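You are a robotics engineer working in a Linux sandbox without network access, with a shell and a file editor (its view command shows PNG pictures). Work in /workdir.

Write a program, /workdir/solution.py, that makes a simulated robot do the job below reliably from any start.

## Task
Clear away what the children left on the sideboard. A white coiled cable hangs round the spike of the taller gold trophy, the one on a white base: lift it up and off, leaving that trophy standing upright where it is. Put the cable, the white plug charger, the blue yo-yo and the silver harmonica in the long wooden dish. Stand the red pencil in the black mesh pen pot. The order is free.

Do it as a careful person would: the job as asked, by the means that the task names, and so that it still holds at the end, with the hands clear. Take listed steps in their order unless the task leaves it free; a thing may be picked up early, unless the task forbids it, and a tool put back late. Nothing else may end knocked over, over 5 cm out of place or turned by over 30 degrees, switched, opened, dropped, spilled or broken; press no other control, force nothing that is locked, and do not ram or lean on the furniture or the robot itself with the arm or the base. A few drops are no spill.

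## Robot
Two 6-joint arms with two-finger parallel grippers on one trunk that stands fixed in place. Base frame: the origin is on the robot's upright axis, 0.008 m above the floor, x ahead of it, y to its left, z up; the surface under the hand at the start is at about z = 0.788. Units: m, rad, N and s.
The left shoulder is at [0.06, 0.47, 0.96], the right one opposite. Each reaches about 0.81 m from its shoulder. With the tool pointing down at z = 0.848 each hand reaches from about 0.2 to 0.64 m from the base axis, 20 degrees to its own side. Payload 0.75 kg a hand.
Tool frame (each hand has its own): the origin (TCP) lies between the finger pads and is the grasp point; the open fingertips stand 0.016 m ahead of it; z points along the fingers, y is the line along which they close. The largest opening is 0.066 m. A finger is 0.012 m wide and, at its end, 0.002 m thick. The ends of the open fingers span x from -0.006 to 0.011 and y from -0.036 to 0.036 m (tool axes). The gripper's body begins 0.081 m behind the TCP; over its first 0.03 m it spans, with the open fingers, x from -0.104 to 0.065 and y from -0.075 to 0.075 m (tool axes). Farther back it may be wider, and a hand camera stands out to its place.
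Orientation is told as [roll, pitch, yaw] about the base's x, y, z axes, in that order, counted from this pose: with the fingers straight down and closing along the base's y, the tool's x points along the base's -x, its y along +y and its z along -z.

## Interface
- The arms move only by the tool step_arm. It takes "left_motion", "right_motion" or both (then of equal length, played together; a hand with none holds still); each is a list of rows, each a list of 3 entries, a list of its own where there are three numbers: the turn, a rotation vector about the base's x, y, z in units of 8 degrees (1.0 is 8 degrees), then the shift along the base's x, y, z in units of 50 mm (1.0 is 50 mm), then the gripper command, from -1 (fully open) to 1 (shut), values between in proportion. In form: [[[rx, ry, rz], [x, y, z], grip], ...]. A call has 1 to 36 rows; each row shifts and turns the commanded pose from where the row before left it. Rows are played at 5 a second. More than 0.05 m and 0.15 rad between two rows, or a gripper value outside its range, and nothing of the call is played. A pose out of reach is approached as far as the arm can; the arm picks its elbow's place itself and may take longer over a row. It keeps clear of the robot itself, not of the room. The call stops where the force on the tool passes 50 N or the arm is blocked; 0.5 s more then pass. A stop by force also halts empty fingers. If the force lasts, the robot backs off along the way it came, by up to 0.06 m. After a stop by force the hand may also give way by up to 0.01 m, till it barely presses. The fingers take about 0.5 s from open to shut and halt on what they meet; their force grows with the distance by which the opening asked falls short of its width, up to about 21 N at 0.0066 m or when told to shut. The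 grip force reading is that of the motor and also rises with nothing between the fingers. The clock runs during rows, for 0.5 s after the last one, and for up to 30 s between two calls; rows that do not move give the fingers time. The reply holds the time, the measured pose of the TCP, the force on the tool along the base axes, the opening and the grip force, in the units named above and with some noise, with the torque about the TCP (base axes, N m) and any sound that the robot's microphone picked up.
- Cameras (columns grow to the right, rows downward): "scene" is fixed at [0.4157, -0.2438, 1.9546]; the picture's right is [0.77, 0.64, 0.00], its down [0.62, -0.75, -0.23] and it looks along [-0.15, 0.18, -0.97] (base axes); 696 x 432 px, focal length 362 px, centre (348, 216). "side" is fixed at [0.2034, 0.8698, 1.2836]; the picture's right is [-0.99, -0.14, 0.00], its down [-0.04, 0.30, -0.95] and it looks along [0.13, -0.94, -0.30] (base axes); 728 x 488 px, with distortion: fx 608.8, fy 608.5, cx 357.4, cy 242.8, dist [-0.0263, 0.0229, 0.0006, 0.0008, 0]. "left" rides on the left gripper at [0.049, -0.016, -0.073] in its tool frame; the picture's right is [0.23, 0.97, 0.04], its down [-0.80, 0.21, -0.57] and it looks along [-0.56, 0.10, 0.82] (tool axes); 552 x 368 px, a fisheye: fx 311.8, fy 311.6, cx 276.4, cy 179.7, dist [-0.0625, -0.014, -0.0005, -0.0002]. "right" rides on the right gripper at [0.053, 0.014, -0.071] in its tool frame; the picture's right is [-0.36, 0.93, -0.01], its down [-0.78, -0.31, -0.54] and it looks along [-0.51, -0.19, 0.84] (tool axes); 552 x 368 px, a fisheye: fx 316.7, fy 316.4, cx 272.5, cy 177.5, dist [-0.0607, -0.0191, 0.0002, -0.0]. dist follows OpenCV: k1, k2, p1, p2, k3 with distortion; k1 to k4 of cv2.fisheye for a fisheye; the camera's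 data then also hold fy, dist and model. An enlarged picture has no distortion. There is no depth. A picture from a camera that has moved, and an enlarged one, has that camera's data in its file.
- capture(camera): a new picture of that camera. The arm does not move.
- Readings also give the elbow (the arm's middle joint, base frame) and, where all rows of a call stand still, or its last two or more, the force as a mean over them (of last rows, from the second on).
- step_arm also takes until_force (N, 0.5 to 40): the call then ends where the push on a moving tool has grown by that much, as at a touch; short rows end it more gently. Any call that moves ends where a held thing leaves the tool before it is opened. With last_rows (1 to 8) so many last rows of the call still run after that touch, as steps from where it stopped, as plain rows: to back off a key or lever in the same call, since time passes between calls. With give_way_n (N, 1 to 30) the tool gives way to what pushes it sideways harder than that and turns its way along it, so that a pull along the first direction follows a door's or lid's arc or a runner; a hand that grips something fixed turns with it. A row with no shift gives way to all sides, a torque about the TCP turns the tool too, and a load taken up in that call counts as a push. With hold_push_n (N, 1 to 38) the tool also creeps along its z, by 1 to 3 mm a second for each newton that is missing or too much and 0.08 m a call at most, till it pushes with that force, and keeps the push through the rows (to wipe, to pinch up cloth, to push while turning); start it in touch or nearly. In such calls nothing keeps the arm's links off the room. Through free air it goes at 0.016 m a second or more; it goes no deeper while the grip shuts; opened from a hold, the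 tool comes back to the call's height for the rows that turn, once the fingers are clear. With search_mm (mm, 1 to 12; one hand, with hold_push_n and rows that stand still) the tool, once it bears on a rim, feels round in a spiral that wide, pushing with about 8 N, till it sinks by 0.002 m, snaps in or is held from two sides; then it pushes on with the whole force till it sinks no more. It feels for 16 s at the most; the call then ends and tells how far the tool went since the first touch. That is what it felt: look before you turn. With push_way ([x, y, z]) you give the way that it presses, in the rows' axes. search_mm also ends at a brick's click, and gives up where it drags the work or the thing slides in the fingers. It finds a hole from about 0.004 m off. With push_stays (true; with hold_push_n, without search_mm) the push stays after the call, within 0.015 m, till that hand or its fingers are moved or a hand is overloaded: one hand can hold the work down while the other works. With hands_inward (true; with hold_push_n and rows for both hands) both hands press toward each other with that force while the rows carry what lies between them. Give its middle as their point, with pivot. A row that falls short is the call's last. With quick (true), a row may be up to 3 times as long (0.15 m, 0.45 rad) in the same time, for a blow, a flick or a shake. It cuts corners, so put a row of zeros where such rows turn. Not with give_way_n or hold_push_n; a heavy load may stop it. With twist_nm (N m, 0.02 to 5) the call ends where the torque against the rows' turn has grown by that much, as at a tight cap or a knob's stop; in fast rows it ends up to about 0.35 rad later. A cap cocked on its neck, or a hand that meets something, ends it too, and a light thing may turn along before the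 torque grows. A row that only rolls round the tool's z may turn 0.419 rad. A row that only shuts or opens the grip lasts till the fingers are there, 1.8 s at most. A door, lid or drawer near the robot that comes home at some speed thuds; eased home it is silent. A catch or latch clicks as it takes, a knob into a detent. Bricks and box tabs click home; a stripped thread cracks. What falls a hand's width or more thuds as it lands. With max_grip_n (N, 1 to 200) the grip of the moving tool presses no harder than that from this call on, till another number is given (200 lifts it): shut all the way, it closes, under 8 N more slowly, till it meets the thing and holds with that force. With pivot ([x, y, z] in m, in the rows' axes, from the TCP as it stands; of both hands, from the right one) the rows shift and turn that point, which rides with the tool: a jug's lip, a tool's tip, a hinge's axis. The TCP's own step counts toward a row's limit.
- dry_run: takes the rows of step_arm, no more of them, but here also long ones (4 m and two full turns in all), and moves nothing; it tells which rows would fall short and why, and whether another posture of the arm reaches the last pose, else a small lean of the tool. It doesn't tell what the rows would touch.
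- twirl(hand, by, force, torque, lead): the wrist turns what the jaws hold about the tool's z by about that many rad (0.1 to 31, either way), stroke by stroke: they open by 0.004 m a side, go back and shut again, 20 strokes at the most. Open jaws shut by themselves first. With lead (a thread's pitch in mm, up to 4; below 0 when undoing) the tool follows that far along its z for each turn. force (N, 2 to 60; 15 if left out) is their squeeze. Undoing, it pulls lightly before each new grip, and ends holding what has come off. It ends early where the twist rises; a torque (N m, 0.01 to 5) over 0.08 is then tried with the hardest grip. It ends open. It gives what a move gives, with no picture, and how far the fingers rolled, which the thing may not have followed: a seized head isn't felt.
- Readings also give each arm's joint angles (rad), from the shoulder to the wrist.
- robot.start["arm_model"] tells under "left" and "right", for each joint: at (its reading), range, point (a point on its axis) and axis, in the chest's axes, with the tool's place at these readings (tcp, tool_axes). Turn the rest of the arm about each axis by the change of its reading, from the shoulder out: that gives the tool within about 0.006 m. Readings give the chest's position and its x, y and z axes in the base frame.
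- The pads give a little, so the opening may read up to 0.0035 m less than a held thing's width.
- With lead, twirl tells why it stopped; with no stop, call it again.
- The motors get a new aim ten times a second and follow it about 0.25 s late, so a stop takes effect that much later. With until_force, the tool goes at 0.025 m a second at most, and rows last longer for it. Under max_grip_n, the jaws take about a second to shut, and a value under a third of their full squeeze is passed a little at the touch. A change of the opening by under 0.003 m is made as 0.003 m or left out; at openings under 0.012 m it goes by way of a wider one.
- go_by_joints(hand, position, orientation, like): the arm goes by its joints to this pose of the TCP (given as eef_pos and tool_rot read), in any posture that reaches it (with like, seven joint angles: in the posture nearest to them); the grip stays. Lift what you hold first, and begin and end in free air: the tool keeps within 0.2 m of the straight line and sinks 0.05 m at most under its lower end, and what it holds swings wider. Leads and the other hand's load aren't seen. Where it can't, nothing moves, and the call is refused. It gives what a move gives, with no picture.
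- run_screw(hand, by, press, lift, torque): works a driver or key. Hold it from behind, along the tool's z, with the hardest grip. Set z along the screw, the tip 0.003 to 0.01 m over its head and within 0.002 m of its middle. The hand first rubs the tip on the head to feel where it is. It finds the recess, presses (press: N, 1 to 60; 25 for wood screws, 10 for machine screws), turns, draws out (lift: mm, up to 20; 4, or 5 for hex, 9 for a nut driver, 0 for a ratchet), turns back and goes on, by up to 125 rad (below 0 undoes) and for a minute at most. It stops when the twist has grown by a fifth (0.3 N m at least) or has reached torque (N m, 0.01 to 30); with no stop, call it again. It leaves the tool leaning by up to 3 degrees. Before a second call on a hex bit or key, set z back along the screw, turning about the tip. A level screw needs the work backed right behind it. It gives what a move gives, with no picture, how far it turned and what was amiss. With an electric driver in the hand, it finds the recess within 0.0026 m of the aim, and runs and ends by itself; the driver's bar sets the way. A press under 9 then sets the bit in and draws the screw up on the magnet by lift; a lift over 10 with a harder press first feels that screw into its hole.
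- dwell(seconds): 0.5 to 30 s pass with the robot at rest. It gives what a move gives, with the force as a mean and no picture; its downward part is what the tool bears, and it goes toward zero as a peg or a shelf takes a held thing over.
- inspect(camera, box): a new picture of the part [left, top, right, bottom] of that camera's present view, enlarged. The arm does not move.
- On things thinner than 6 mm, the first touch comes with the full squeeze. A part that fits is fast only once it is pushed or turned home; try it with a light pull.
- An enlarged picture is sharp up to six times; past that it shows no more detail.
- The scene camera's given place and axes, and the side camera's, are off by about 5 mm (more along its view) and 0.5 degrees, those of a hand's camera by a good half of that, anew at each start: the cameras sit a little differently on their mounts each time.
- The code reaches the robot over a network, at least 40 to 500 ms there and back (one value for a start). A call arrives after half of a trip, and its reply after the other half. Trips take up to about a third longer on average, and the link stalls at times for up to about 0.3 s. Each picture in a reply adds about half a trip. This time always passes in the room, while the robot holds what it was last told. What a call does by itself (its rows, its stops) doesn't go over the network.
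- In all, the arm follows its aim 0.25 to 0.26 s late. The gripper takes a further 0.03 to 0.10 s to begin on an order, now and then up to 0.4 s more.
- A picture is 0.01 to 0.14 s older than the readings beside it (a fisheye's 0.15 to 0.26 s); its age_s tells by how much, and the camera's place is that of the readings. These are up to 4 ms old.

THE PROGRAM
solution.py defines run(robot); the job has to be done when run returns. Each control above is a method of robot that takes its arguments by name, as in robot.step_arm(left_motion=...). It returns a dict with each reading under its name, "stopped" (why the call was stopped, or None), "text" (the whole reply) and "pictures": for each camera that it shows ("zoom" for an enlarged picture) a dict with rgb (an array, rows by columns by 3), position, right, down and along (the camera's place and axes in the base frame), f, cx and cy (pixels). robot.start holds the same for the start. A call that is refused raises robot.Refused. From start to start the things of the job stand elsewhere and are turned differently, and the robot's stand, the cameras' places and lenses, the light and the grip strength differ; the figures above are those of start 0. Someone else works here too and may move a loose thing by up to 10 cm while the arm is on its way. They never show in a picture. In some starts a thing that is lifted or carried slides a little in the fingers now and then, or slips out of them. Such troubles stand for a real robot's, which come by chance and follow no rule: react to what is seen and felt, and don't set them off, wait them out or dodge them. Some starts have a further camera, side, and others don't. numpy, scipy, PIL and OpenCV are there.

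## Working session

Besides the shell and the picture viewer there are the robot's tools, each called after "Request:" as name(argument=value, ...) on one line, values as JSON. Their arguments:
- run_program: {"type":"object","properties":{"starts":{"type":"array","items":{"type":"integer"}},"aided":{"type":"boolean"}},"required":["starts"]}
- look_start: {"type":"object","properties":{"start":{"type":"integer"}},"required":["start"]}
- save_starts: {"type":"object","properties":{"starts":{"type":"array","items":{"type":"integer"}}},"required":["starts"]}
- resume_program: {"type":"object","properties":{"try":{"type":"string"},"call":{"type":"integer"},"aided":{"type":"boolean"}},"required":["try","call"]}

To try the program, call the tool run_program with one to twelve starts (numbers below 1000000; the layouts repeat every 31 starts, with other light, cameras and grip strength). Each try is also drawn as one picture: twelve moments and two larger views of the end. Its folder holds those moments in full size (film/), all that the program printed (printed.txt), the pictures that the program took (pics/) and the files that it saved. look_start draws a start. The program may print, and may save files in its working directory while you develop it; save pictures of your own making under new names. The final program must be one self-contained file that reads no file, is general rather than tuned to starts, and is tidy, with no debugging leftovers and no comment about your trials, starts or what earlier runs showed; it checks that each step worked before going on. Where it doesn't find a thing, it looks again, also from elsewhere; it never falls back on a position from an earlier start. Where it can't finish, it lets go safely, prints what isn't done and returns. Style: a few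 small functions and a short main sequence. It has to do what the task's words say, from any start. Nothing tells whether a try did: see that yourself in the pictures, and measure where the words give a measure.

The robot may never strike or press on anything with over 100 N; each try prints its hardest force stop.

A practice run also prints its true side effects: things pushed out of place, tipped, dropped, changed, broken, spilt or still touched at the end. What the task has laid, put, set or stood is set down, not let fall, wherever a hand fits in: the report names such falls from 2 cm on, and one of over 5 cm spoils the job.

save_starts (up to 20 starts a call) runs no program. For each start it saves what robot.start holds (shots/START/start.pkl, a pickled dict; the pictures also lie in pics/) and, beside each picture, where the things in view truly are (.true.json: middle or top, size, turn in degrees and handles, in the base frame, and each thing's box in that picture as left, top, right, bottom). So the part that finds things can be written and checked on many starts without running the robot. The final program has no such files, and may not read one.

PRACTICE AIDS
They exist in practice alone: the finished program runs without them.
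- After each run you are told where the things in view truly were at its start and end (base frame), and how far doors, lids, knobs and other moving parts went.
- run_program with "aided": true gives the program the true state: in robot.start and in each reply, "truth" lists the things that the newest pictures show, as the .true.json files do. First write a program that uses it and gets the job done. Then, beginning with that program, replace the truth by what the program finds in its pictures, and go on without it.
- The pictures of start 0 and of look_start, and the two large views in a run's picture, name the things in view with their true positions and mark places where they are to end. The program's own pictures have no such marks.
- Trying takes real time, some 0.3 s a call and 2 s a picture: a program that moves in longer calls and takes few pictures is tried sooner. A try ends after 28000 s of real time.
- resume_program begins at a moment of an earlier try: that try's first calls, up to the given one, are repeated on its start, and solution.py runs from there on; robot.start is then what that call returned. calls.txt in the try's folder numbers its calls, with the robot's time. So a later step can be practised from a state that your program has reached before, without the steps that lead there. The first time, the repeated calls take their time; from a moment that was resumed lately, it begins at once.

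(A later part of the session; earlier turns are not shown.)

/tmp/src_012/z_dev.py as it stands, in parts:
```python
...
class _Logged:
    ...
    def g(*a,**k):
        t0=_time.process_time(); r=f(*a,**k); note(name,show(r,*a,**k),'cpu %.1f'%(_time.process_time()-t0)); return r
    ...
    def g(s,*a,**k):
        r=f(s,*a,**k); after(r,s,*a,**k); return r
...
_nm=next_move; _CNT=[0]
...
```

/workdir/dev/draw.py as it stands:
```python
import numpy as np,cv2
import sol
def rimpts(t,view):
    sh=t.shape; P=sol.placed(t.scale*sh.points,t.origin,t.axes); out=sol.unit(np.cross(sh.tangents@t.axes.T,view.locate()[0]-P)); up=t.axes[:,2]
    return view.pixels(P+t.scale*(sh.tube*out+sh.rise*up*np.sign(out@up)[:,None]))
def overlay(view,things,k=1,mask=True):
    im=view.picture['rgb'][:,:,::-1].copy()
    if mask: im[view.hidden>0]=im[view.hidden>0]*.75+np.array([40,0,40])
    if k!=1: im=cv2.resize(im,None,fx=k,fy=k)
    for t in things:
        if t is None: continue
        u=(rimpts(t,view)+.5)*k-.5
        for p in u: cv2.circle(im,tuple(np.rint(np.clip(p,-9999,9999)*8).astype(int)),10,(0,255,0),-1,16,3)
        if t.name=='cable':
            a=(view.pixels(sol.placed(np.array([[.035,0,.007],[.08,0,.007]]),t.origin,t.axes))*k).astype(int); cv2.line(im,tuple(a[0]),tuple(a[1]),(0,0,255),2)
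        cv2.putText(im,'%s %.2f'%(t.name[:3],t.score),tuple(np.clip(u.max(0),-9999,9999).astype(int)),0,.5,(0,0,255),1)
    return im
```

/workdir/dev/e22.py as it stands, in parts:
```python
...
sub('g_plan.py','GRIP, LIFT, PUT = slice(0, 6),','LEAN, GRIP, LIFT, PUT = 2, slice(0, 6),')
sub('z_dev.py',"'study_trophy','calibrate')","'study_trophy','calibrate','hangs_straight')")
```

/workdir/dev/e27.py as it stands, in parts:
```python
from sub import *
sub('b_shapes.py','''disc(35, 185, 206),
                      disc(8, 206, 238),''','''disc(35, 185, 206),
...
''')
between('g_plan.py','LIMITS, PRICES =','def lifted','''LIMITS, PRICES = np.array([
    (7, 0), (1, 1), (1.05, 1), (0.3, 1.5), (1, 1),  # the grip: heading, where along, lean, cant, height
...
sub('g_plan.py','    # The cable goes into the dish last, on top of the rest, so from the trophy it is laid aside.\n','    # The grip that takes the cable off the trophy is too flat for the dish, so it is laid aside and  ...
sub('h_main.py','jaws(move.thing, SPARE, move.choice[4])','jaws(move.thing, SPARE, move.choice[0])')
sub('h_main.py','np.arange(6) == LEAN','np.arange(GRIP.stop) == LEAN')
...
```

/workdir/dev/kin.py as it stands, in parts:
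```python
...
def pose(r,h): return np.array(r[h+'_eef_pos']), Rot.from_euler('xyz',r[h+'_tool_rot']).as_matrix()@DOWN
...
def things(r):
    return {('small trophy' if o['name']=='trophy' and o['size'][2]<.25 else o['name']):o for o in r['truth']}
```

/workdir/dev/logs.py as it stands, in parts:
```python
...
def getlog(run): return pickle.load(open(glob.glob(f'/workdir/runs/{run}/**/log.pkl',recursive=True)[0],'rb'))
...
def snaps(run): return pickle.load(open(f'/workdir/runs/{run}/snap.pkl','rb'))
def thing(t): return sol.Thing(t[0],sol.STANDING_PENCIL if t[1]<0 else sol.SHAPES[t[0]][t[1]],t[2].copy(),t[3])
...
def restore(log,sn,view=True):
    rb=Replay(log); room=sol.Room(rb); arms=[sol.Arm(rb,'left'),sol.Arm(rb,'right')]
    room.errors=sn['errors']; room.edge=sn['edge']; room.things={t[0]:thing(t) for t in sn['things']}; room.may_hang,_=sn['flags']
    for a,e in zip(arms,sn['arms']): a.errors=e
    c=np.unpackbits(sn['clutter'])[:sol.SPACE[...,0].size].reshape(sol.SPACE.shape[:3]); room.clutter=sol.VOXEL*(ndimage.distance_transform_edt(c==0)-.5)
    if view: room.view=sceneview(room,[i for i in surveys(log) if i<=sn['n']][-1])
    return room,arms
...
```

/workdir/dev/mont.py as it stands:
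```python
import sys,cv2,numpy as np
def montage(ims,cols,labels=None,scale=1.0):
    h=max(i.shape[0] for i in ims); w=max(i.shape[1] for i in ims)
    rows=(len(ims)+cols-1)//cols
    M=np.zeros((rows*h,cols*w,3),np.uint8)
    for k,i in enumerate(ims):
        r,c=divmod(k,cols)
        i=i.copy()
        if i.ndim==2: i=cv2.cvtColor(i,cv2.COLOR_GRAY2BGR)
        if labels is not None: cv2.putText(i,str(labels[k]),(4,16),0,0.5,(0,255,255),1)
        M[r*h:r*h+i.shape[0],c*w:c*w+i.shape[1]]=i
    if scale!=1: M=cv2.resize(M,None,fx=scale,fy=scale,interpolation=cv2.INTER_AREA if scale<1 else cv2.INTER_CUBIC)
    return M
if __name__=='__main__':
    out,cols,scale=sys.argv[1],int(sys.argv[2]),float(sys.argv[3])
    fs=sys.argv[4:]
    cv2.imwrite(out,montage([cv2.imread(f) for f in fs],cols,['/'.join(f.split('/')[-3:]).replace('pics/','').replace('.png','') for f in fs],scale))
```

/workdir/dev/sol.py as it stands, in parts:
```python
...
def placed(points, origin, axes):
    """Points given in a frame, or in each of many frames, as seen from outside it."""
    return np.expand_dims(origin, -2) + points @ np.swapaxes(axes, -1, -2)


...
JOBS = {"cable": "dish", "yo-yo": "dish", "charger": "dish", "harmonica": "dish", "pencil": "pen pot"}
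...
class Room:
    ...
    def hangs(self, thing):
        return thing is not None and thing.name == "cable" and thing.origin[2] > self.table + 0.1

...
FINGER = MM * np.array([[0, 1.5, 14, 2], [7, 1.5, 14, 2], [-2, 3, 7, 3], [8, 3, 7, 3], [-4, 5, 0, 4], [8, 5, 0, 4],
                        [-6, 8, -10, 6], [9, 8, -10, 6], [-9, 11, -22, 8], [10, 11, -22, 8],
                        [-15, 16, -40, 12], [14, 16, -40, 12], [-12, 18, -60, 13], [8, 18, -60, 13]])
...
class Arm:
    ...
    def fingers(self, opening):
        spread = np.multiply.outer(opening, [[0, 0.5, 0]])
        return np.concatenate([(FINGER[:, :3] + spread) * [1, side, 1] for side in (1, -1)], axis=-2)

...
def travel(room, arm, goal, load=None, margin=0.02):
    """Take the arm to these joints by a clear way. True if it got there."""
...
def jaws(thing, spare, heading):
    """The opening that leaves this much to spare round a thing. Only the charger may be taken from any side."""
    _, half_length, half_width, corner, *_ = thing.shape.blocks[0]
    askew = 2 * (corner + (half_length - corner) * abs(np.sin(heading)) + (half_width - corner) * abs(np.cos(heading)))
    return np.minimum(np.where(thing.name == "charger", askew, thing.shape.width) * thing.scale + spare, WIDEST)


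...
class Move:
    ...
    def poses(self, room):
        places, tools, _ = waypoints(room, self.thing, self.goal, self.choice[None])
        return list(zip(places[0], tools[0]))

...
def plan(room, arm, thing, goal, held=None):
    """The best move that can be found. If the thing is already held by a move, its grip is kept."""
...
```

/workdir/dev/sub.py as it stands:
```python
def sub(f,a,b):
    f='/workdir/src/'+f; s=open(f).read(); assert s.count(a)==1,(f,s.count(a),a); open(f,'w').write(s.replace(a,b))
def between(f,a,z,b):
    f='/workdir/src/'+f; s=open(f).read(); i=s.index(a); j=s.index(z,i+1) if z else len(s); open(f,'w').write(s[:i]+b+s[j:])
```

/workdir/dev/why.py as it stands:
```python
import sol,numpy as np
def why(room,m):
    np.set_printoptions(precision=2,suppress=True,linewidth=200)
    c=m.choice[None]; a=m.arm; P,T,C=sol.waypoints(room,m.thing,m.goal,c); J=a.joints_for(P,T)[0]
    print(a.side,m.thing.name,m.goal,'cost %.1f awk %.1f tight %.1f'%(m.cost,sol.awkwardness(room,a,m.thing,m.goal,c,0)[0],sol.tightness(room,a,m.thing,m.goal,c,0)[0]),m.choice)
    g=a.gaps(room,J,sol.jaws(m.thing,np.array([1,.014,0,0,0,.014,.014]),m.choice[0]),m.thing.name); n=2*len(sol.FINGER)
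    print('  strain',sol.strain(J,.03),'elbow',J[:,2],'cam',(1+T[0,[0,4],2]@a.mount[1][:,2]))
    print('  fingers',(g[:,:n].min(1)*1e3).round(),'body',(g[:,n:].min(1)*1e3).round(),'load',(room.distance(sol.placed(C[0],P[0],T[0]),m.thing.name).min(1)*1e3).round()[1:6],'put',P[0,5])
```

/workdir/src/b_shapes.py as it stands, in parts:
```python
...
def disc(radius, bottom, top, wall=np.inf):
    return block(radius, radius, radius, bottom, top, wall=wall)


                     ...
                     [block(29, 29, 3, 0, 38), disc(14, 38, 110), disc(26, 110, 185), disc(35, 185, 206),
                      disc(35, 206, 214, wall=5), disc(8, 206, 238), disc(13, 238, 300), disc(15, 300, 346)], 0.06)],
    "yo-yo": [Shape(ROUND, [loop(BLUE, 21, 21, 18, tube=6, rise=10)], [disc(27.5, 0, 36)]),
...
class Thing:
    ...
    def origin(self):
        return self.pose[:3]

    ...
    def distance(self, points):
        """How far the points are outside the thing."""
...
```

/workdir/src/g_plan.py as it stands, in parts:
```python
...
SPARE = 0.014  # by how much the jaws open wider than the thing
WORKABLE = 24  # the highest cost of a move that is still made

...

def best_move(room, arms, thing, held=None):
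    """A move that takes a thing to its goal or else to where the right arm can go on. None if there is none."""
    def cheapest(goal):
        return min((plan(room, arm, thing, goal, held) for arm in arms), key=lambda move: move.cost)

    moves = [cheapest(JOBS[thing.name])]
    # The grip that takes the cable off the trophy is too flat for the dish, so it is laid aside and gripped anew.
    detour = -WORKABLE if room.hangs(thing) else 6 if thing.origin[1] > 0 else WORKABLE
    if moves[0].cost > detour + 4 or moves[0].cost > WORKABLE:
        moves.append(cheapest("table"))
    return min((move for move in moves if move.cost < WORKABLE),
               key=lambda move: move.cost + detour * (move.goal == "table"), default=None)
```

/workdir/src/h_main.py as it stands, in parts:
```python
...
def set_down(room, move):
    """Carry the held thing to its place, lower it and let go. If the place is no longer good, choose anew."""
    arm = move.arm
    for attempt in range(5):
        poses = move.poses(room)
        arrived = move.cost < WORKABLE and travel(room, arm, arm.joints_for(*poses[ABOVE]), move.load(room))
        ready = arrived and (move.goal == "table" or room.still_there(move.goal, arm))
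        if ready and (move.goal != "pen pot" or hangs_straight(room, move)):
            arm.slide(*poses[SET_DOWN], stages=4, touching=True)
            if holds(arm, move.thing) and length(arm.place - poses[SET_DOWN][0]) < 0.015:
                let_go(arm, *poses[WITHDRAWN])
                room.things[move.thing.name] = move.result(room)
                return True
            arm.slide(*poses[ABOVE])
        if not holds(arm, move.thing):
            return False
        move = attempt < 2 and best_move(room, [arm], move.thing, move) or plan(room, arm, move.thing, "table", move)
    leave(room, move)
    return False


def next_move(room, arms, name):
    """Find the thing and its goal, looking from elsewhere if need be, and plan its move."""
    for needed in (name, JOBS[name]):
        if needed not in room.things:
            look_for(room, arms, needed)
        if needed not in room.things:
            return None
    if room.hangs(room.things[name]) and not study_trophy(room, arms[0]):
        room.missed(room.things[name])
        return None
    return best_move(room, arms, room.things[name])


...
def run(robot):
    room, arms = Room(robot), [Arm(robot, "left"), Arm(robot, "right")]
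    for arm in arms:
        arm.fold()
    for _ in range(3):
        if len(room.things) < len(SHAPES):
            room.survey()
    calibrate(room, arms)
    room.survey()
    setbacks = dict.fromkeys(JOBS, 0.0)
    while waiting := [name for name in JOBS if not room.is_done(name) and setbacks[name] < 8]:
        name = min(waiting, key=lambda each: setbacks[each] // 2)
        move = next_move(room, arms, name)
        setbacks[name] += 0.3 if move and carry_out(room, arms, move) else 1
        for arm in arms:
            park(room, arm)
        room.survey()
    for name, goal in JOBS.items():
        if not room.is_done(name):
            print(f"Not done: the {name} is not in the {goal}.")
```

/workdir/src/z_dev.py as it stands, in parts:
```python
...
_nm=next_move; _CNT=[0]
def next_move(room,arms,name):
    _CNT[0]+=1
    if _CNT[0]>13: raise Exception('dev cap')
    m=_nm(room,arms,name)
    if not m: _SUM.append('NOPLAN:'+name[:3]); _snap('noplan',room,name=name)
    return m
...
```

```bash
cd /workdir/dev && cat > t34.py <<'E'
from logs import *
from why import why
name='cable'; goal='table'
for run in sys.argv[1:]:
    log=getlog(run); SN=snaps(run); print(run)
    sn=[s for s in SN if s['tag']=='noplan' and s['name']==name] or [s for s in SN if s['tag']=='move' and s['move'][1][0]==name]
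    room,arms=restore(log,sn[0],False); t=room.things['trophy']; c=room.things['cable']
    m=sol.plan(room,arms[0],c,goal); why(room,m)
    P,A=m.poses(room)[1]; X=sol.placed(m.arm.fingers(sol.jaws(c,.014,0)),P,A); r=np.tile(sol.FINGER[:,3],2); g=t.distance(X)-r
    print(' ring',(c.origin-t.origin)*1e3,c.pose[3:5],c.scale,t.scale)
    for j in np.argsort(g)[:4]: d=(X[j]-t.origin)*1e3/t.scale; print('  ball',j,'gap %.1f'%(g[j]*1e3),'radial %.1f z %.1f r %.0f'%(np.hypot(*d[:2]),d[2],r[j]*1e3))
E
export OMP_NUM_THREADS=1; python3 t34.py 012_start48 012_start59 012_start49 012_start30 012_start16 > /tmp/a.txt & python3 t34.py 012_start65 012_start39 012_start32 012_start33 012_start22; wait; cat /tmp/a.txt
```

```text
012_start65
left cable table cost 11.1 awk 8.2 tight 2.9 [-2.46 -0.02 -1.05  0.13  0.03 -0.02 -0.    0.   -0.   -0.    0.59 -0.01 -0.32  0.06  0.25 -0.53]
  strain [0. 0. 0. 0. 0. 0. 0.] elbow [1.43 1.57 1.53 1.09 0.72 0.78 0.79] cam [0.07 0.01]
  fingers [17.  5.  4. 28. 66. 27. 73.] body [60. 33. 25. 82. 34. 29. 29.] load [ 2. 24. 32. 30. 26.] put [0.5  0.03 0.84]
 ring [  3.29   6.08 217.62] [-0.02  0.08] 1.0775444051846277 1.0074973686426187
  ball 5 gap 4.9 radial 21.7 z 236.7 r 4
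  ball 7 gap 4.9 radial 23.8 z 244.6 r 6
  ball 3 gap 7.5 radial 21.3 z 231.7 r 3
  ball 9 gap 7.9 radial 28.8 z 253.8 r 8
012_start39
left cable table cost 7.3 awk 3.6 tight 3.7 [ 3.3   0.02 -1.04 -0.27 -0.01 -0.03 -0.16 -0.09 -0.   -0.   -0.25 -0.26 -0.89  0.09  0.08 -1.15]
  strain [0. 0. 0. 0. 0. 0. 0.] elbow [1.88 1.93 1.84 1.55 1.16 1.18 1.31] cam [0.03 0.01]
  fingers [15.  3.  4. 32. 47. 10. 49.] body [49. 19. 12. 85. 20. 20. 36.] load [ 3. 22. 31. 35. 35.] put [ 0.36 -0.1   0.83]
 ring [ -5.11   0.53 227.5 ] [ 0.01 -0.05] 1.039191123131087 1.05322427782912
  ball 19 gap 2.8 radial 19.4 z 238.5 r 4
  ball 21 gap 3.1 radial 21.6 z 246.1 r 6
  ball 17 gap 4.8 radial 19.0 z 233.7 r 3
  ball 23 gap 6.3 radial 26.6 z 255.0 r 8
012_start32
left cable table cost 3.6 awk 2.3 tight 1.4 [ 0.03 -0.04 -0.7   0.16 -0.06 -0.32 -0.17  0.2   0.    0.   -0.48 -0.34 -0.19  0.02  0.1  -3.38]
  strain [0. 0. 0. 0. 0. 0. 0.] elbow [2.45 2.52 2.29 1.79 0.74 0.78 0.86] cam [0.12 0.05]
  fingers [40.  5.  5. 32. 60. 20. 77.] body [58. 50. 27. 94. 41. 27. 34.] load [-5. 19. 30. 53. 42.] put [ 0.39 -0.09  0.81]
 ring [-18.46  -9.73 205.39] [ 0.15 -0.38] 1.0222466138608681 0.9508881772939275
  ball 0 gap 5.5 radial 29.6 z 221.9 r 2
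  ball 2 gap 7.3 radial 35.3 z 224.8 r 3
  ball 4 gap 10.4 radial 41.2 z 227.8 r 4
  ball 1 gap 11.4 radial 26.6 z 227.7 r 2
012_start33
left cable table cost 15.9 awk 9.8 tight 6.2 [ 1.09  0.08 -1.05 -0.3  -0.03 -0.   -0.03 -0.28 -0.    0.01 -0.13  0.38 -0.21 -0.13  0.1   2.15]
  strain [0. 0. 0. 0. 0. 0. 0.] elbow [0.81 0.98 0.93 0.68 1.65 1.66 1.68] cam [0.01 0.01]
  fingers [ 8.  1.  1. 29. 67. 27. 70.] body [41.  9.  6. 55. 44. 20. 18.] load [ 1. 20. 29. 57. 56.] put [0.4  0.11 0.81]
 ring [  5.84  -6.45 212.96] [-0.06 -0.04] 0.9412953373696757 0.9859314812982631
  ball 21 gap 1.0 radial 20.1 z 249.8 r 6
  ball 23 gap 1.7 radial 22.9 z 259.4 r 8
  ball 19 gap 3.6 radial 20.7 z 241.7 r 4
  ball 25 gap 3.9 radial 29.1 z 275.5 r 12
012_start22
left cable table cost 12.6 awk 5.3 tight 7.3 [-2.35  0.13 -1.05 -0.3  -0.14 -0.06 -0.07 -0.27 -0.01 -0.01 -0.03 -0.22 -0.69 -0.06  0.16 -1.25]
  strain [0. 0. 0. 0. 0. 0. 0.] elbow [0.58 0.83 0.78 0.65 0.76 0.79 0.93] cam [0.01 0.01]
  fingers [ 8.  1.  5. 33. 49. 12. 51.] body [27. 18. 17. 57. 33. 21. 24.] load [-1. -3. 31. 24. 26.] put [ 0.41 -0.1   0.83]
 ring [  3.26  -2.25 211.86] [0.01 0.02] 1.0356835282444687 0.9808439668994209
  ball 21 gap 0.7 radial 19.8 z 249.3 r 6
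  ball 23 gap 1.6 radial 22.8 z 259.1 r 8
  ball 19 gap 3.0 radial 20.1 z 240.8 r 4
  ball 25 gap 3.8 radial 29.1 z 275.8 r 12
012_start48
left cable table cost 22.0 awk 6.3 tight 15.7 [ 3.5  -0.27  0.91  0.3  -0.13  0.16 -0.29 -0.1   0.    0.01 -0.5  -0.33 -0.09  0.1   0.    1.54]
  strain [0. 0. 0. 0. 0. 0. 0.] elbow [0.59 0.86 0.75 0.57 0.92 0.95 1.1 ] cam [1.   0.66]
  fingers [ 6. -2.  8. 39. 43. 17. 61.] body [21.  7. 15. 51. 21. 25. 20.] load [-2. 19. 30. 37. 37.] put [ 0.36 -0.12  0.82]
 ring [  6.64  11.72 221.62] [ 0.3  -0.01] 1.020804544252928 1.026035350465536
  ball 6 gap -2.2 radial 16.7 z 245.1 r 6
  ball 7 gap -1.7 radial 15.3 z 234.6 r 6
  ball 8 gap -1.7 radial 19.1 z 255.1 r 8
  ball 4 gap 0.9 radial 17.7 z 237.0 r 4
012_start59
left cable table cost 25.1 awk 4.0 tight 21.0 [-2.81 -0.05 -1.04  0.3  -0.02 -0.05  0.01 -0.13  0.   -0.   -0.52 -0.26 -0.17  0.12 -0.17 -2.1 ]
  strain [0. 0. 0. 0. 0. 0. 0.] elbow [1.38 1.37 1.31 0.76 0.76 0.8  0.9 ] cam [0.09 0.03]
  fingers [ 6. -4.  2. 29. 62. 33. 65.] body [50.  7. 25. 65. 29. 22. 22.] load [ 2. 13. 30. 37. 31.] put [ 0.39 -0.09  0.82]
 ring [  4.53   1.33 225.26] [-0.   -0.03] 0.9739089062056595 1.0428631739021919
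  ball 7 gap -3.8 radial 15.1 z 247.1 r 6
  ball 9 gap -2.4 radial 18.4 z 256.1 r 8
  ball 5 gap -1.4 radial 15.5 z 239.4 r 4
  ball 6 gap 1.0 radial 19.6 z 236.8 r 6
012_start49
left cable table cost 16.0 awk 6.2 tight 9.9 [-0.56 -0.04 -1.05  0.3  -0.01 -0.12 -0.02 -0.01 -0.    0.   -0.52  0.04 -0.2   0.15  0.09 -3.09]
  strain [0. 0. 0. 0. 0. 0. 0.] elbow [1.67 1.67 1.6  1.23 1.74 1.75 1.83] cam [0.08 0.04]
  fingers [11. -1.  1. 30. 62. 25. 73.] body [60. 28. 26. 86. 48. 25. 27.] load [ 1. 19. 29. 54. 39.] put [0.39 0.04 0.82]
 ring [  0.05   3.8  224.32] [ 0.02 -0.04] 0.9493970480986659 1.0384963016828952
  ball 7 gap -0.8 radial 18.0 z 247.5 r 6
  ball 5 gap -0.2 radial 16.6 z 239.9 r 4
  ball 9 gap 2.0 radial 22.6 z 256.4 r 8
  ball 3 gap 2.3 radial 17.2 z 235.1 r 3
012_start30
left cable table cost 11.4 awk 5.4 tight 6.0 [-2.55 -0.03  0.91  0.3   0.01 -0.14 -0.4  -0.26  0.    0.   -0.52 -0.42 -0.41  0.04 -0.02  0.43]
  strain [0. 0. 0. 0. 0. 0. 0.] elbow [1.34 1.46 1.46 1.28 0.8  0.84 0.94] cam [1.23 0.7 ]
  fingers [33.  6.  3. 30. 48. 17. 50.] body [19. 11. 32. 92. 43. 31. 35.] load [-5.  9. 29. 38. 38.] put [ 0.34 -0.13  0.82]
 ring [  5.93  13.05 205.  ] [-0.49  0.29] 0.9219264326925825 0.949076955995695
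  ball 0 gap 5.8 radial 19.2 z 232.6 r 2
  ball 2 gap 7.8 radial 24.3 z 237.1 r 3
  ball 3 gap 9.8 radial 28.1 z 227.3 r 3
  ball 1 gap 11.0 radial 21.7 z 225.7 r 2
012_start16
left cable table cost 8.1 awk 4.5 tight 3.6 [-1.44  0.02 -0.95 -0.21 -0.05  0.11 -0.01 -0.15 -0.01 -0.   -0.15 -0.23 -0.36  0.03  0.15 -2.48]
  strain [0. 0. 0. 0. 0. 0. 0.] elbow [1.06 1.26 1.36 1.07 0.7  0.74 0.91] cam [0.07 0.01]
  fingers [32.  2.  7. 29. 60. 24. 71.] body [53. 38. 24. 83. 30. 14. 19.] load [-2. 16. 29. 32. 34.] put [ 0.44 -0.1   0.82]
 ring [  1.76 -19.46 212.73] [0.39 0.06] 0.9271296526175657 0.9848567972114677
  ball 14 gap 1.7 radial 35.4 z 217.7 r 2
  ball 16 gap 4.7 radial 37.5 z 221.4 r 3
  ball 15 gap 6.4 radial 37.4 z 222.2 r 2
  ball 18 gap 8.3 radial 40.1 z 225.4 r 4
```

```bash
cd /workdir/dev && cat > e28.py <<'E'
from sub import *
sub('b_shapes.py','disc(13, 238, 300), disc(15, 300, 346)','disc(11.5, 238, 270), disc(14.5, 270, 346)')
sub('g_plan.py','WORKABLE = 24  # the highest cost of a move that is still made','WORKABLE = 24  # the highest cost of a move that is made at once')
between('g_plan.py','def best_move',None,'''def best_move(room, arms, thing, held=None, limit=WORKABLE):
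    """A move that takes a thing to its goal or else to where the right arm can go on. None if there is none."""
    def cheapest(goal):
        return min((plan(room, arm, thing, goal, held) for arm in arms), key=lambda move: move.cost)

    # The grip that takes the cable off the trophy is too flat for the dish, so it is laid aside and gripped anew.
    moves = [] if room.hangs(thing) else [cheapest(JOBS[thing.name])]
    detour = 6 if thing.origin[1] > 0 else 18
    if not moves or moves[0].cost > detour + 4:
        moves.append(cheapest("table"))
    return min((move for move in moves if move.cost < limit),
               key=lambda move: move.cost + detour * (move.goal == "table"), default=None)


''')
sub('h_main.py','arrived = move.cost < WORKABLE and travel(','arrived = travel(')
sub('h_main.py','''plan(room, arm, move.thing, "table", move)
''','''plan(room, arm, move.thing, "table", move)
        if move.cost > WORKABLE:
            break
''')
sub('h_main.py','def next_move(room, arms, name):\n    """Find the thing and its goal, looking from elsewhere if need be, and plan its move."""',
 'def next_move(room, arms, name, setbacks):\n    """Find the thing and its goal, from elsewhere if need be, and plan its move; after setbacks a tighter one will do."""')
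sub('h_main.py','return best_move(room, arms, room.things[name])','return best_move(room, arms, room.things[name], limit=WORKABLE + 3 * setbacks)')
sub('h_main.py','move = next_move(room, arms, name)','move = next_move(room, arms, name, setbacks[name])')
sub('z_dev.py','def next_move(room,arms,name):','def next_move(room,arms,name,k):')
sub('z_dev.py','_nm(room,arms,name)','_nm(room,arms,name,k)')
E
python3 e28.py; ./build.sh dev; cat smoke.py; timeout 500 python3 smoke.py
```

```text
import sys,os; sys.path.insert(0,'/workdir'); 
from logs import getlog,unpack,surveys
import solution as S, numpy as np
from scipy.spatial.transform import Rotation as Rot
os.chdir('/tmp')
log=getlog('007_start0'); i=surveys(log)[0]; parts=[unpack(l[2])['pictures']['zoom'] for l in log[i+1:i+12] if l[0]=='inspect']
op=S.overhead_picture; S.overhead_picture=lambda w,p,t:op(w,parts,t)
class F:
    class Refused(Exception): pass
    def __init__(s): s.start=unpack(log[0][2]); s.r={k:v for k,v in s.start.items() if k!='pictures'}; s.r['text']=''; s.r['stopped']=None; s.n=0
    def step_arm(s,**k):
        for key,rows in k.items():
            if not key.endswith('motion'): continue
            h=key[:-7]; s.r=dict(s.r)
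            for w,d,g in rows:
                assert np.linalg.norm(w)*np.radians(8)<=.15 and np.linalg.norm(d)<=1 and abs(g)<=1
                s.r[h+'_eef_pos']=list(np.add(s.r[h+'_eef_pos'],np.multiply(d,.05))); s.r[h+'_tool_rot']=list((Rot.from_rotvec(np.radians(8)*np.array(w))*Rot.from_euler('xyz',s.r[h+'_tool_rot'])).as_euler('xyz')); s.r[h+'_gripper_width']=max((1-g)*.033,.02)
        return s.r
    def dwell(s,**k): return s.r
    def go_by_joints(s,**k): return s.r
    def capture(s,camera):
        s.n+=camera=='scene'
        if s.n>9: raise Exception('enough')
        return dict(text='',pictures={camera:unpack(log[i][2])['pictures']['scene'] if camera=='scene' else s.start['pictures'][camera]})
    def inspect(s,**k): return dict(text='',pictures={'zoom':parts[0]})
S.lead=lambda j,s:0
S.calibrate=lambda *a:0
f=S.fit; S.fit=lambda t,v,**k:(f(t,v,**k) if all('dist' not in x.picture for x in v) else S.replace(t,score=.9))
S.study_trophy=lambda *a,f=S.study_trophy:f(*a) or True
S.run(F()); print(open('notes.txt').read()[:3000])
463, in survey
    view = self.scene_view(sharp=True)
  File "/workdir/solution.py", line 444, in scene_view
    whole = self.robot.capture(camera="scene")["pictures"]["scene"]
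            ~~~~~~~~~~~~~~~~~~^^^^^^^^^^^^^^^^
  File "/workdir/solution.py", line 1353, in call
    r=getattr(s._r,name)(**kw); s.log.append((name,kw,s._pack(r))); _see(r)
  File "/workdir/dev/smoke.py", line 23, in capture
    if s.n>9: raise Exception('enough')
              ^^^^^^^^^^^^^^^^^^^^^^^^^
Exception: enough

l:cab>tab l:cab>tab l:cab>tab l:cab>tab l:cab>tab l:cab>tab l:cab>tab FAIL
[11 0.0] SURVEY  |dish 0.89 5 0 |pen  0.55 7 1 |cabl 0.87 2 15 |trop 0.47 4 -4 |yo-y 0.91 5 -2 |penc 0.90 7 -1 |harm 0.92 5 -2 |char 0.86 6 -1
[18 0.0] SURVEY  |dish 0.89 5 0 |pen  0.55 7 1 |cabl 0.87 2 15 |trop 0.47 4 -4 |yo-y 0.91 5 -2 |penc 0.90 7 -1 |harm 0.86 7 -1 |char 0.87 6 -1
[18 0.0] route ('left', 1) cpu 0.0
[21 0.0] route ('left', 1) cpu 0.0
[24 0.0] route ('left', 2) cpu 0.0
[28 0.0] study_trophy False cpu 0.3
[28 0.0] plan left cable table 12.7 cpu 9.6
[28 0.0] plan right cable table 4223.1 cpu 0.9
[28 0.0] MOVE left cable table 12.7 [-2.56, -0.03, -1.05, 0.3, -0.03, 0.02, 0.0, -0.05, -0.0, 0.0, -0.83, 0.41, -0.91, -0.15, 0.04, 1.48]
[29 0.0]   grip 66.0 -> 66.0
[29 0.0] route ('left', 2) cpu 0.1
[35 0.0] still_there trophy True
[36 0.0]   grip 23.8 -> 23.8
[40 0.0]   slide True [-0. -0.  0.] [-0.1  0.8 -1.1] w 23.8
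[41 0.0]   grip 0.0 -> 20.0
[42 0.0]   slide True [ 0.  0. -0.] [-0.1  0.8 -1.1] w 20.0
[45 0.0]   slide True [-0.  0.  0.] [-0.1  0.8 -1.1] w 20.0
[45 0.0] pick_up True cpu 0.4
[47 0.0] LIFTED centre over tip [   2.  -11. -116.]
[47 0.0] route ('left', 2) cpu 0.2
[53 0.0]   slide True [-0.  0.  0.] [-0.1  0.8 -1.1] w 20.0
[54 0.0]   grip 34.0 -> 34.0
[55 0.0]   slide True [-0.  0. -0.] [-0.1  0.8 -1.1] w 34.0
[55 0.0] set_down True cpu 0.2
[55 0.0] END True hover fix [0. 0. 0.] 0.90
[55 0.0] route ('left', 1) cpu 0.0
[63 0.0] SURVEY  |dish 0.89 5 0 |pen  0.58 8 1 |cabl 0.55 1 147 |trop 0.90 4 -4 |yo-y 0.91 5 -2 |penc 0.90 7 -1 |harm 0.86 7 -1 |char 0.87 6 -1
[63 0.0] plan left cable dish 197.8 cpu 1.0
[63 0.0] plan right cable dish 6138.7 cpu 1.0
[63 0.0] plan left cable table 6.4 cpu 3.3
[63 0.0] plan right cable table 6287.4 cpu 0.8
[63 0.0] MOVE left cable table 6.4 [-2.02, -0.1, -0.78, -0.06, 0.11, 0.0, -0.13, 0.03, 0.0, 0.0, -0.41, 0.11, -0.13, -0.05, 0.1, -0.07]
[64 0.0]   grip 66.0 -> 66.0
[64 0.0] route ('left', 2) cpu 0.0
[69 0.0]   grip 24.9 -> 24.9
[73 0.0]   slide True [-0.  0. -0.] [-0.1  0.8 -1.1] w 24.9
[74 0.0]   grip 0.0 -> 20.0
[75 0.0]   slide True [ 0. -0. -0.] [-0.1  0.8 -1.1] w 20.0
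[76 0.0]   slide True [-0. -0. -0.] [-0.1  0.8 -1.1] w 20.0
[76 0.0] pick_up True cpu 0.1
[76 0.0] route ('left', None) cpu 2.3
[76 0.0] route ('left', None) cpu 2.3
[76 0.0] plan left cable dish 52.6 cpu 8.9
[76 0.0] plan left cable table 5.3 cpu 3.4
[76 0.0] route ('left', None) cpu 2.1
[76 0.0] route ('left', None) cpu 2.3
[76 0.0] plan left cable dish 56.9 cpu 8.7
[76 0.0] plan left cable table 5.7 cpu 3.2
[76 0.0] route ('left', 4) cpu 1.4
[84 0.0]   slide True [0. 0. 0.] [-0.1  0.8 -1.1] w 20.0
[85 0.0]   grip 34.0 -> 34.0
[86 0.0]   slide True [ 0.  0. -0.] [-0.1  0.8 -1.1] w 34.0
[86 0.0] set_down True cpu 34.6
[86 0.0] END True hover fix [0. 0. 0.] 0.90
[86 0.0] route ('left', 1) cpu 0.0
[94 0.0] SURVEY  |dish 0.89 5 0 |pen  0.58 8 1 |cabl 0.55 1 147 |trop 0.90 4 -4 |yo-y 0.91 5 -2 |penc 0.90 7 -1 |harm 0.86 7 -1 |char 0.86 6 -1
[94 0.0] plan left cable dish 38.7 cpu 9.1
[94 0.0] plan right cable dish 6297.7 cp
```

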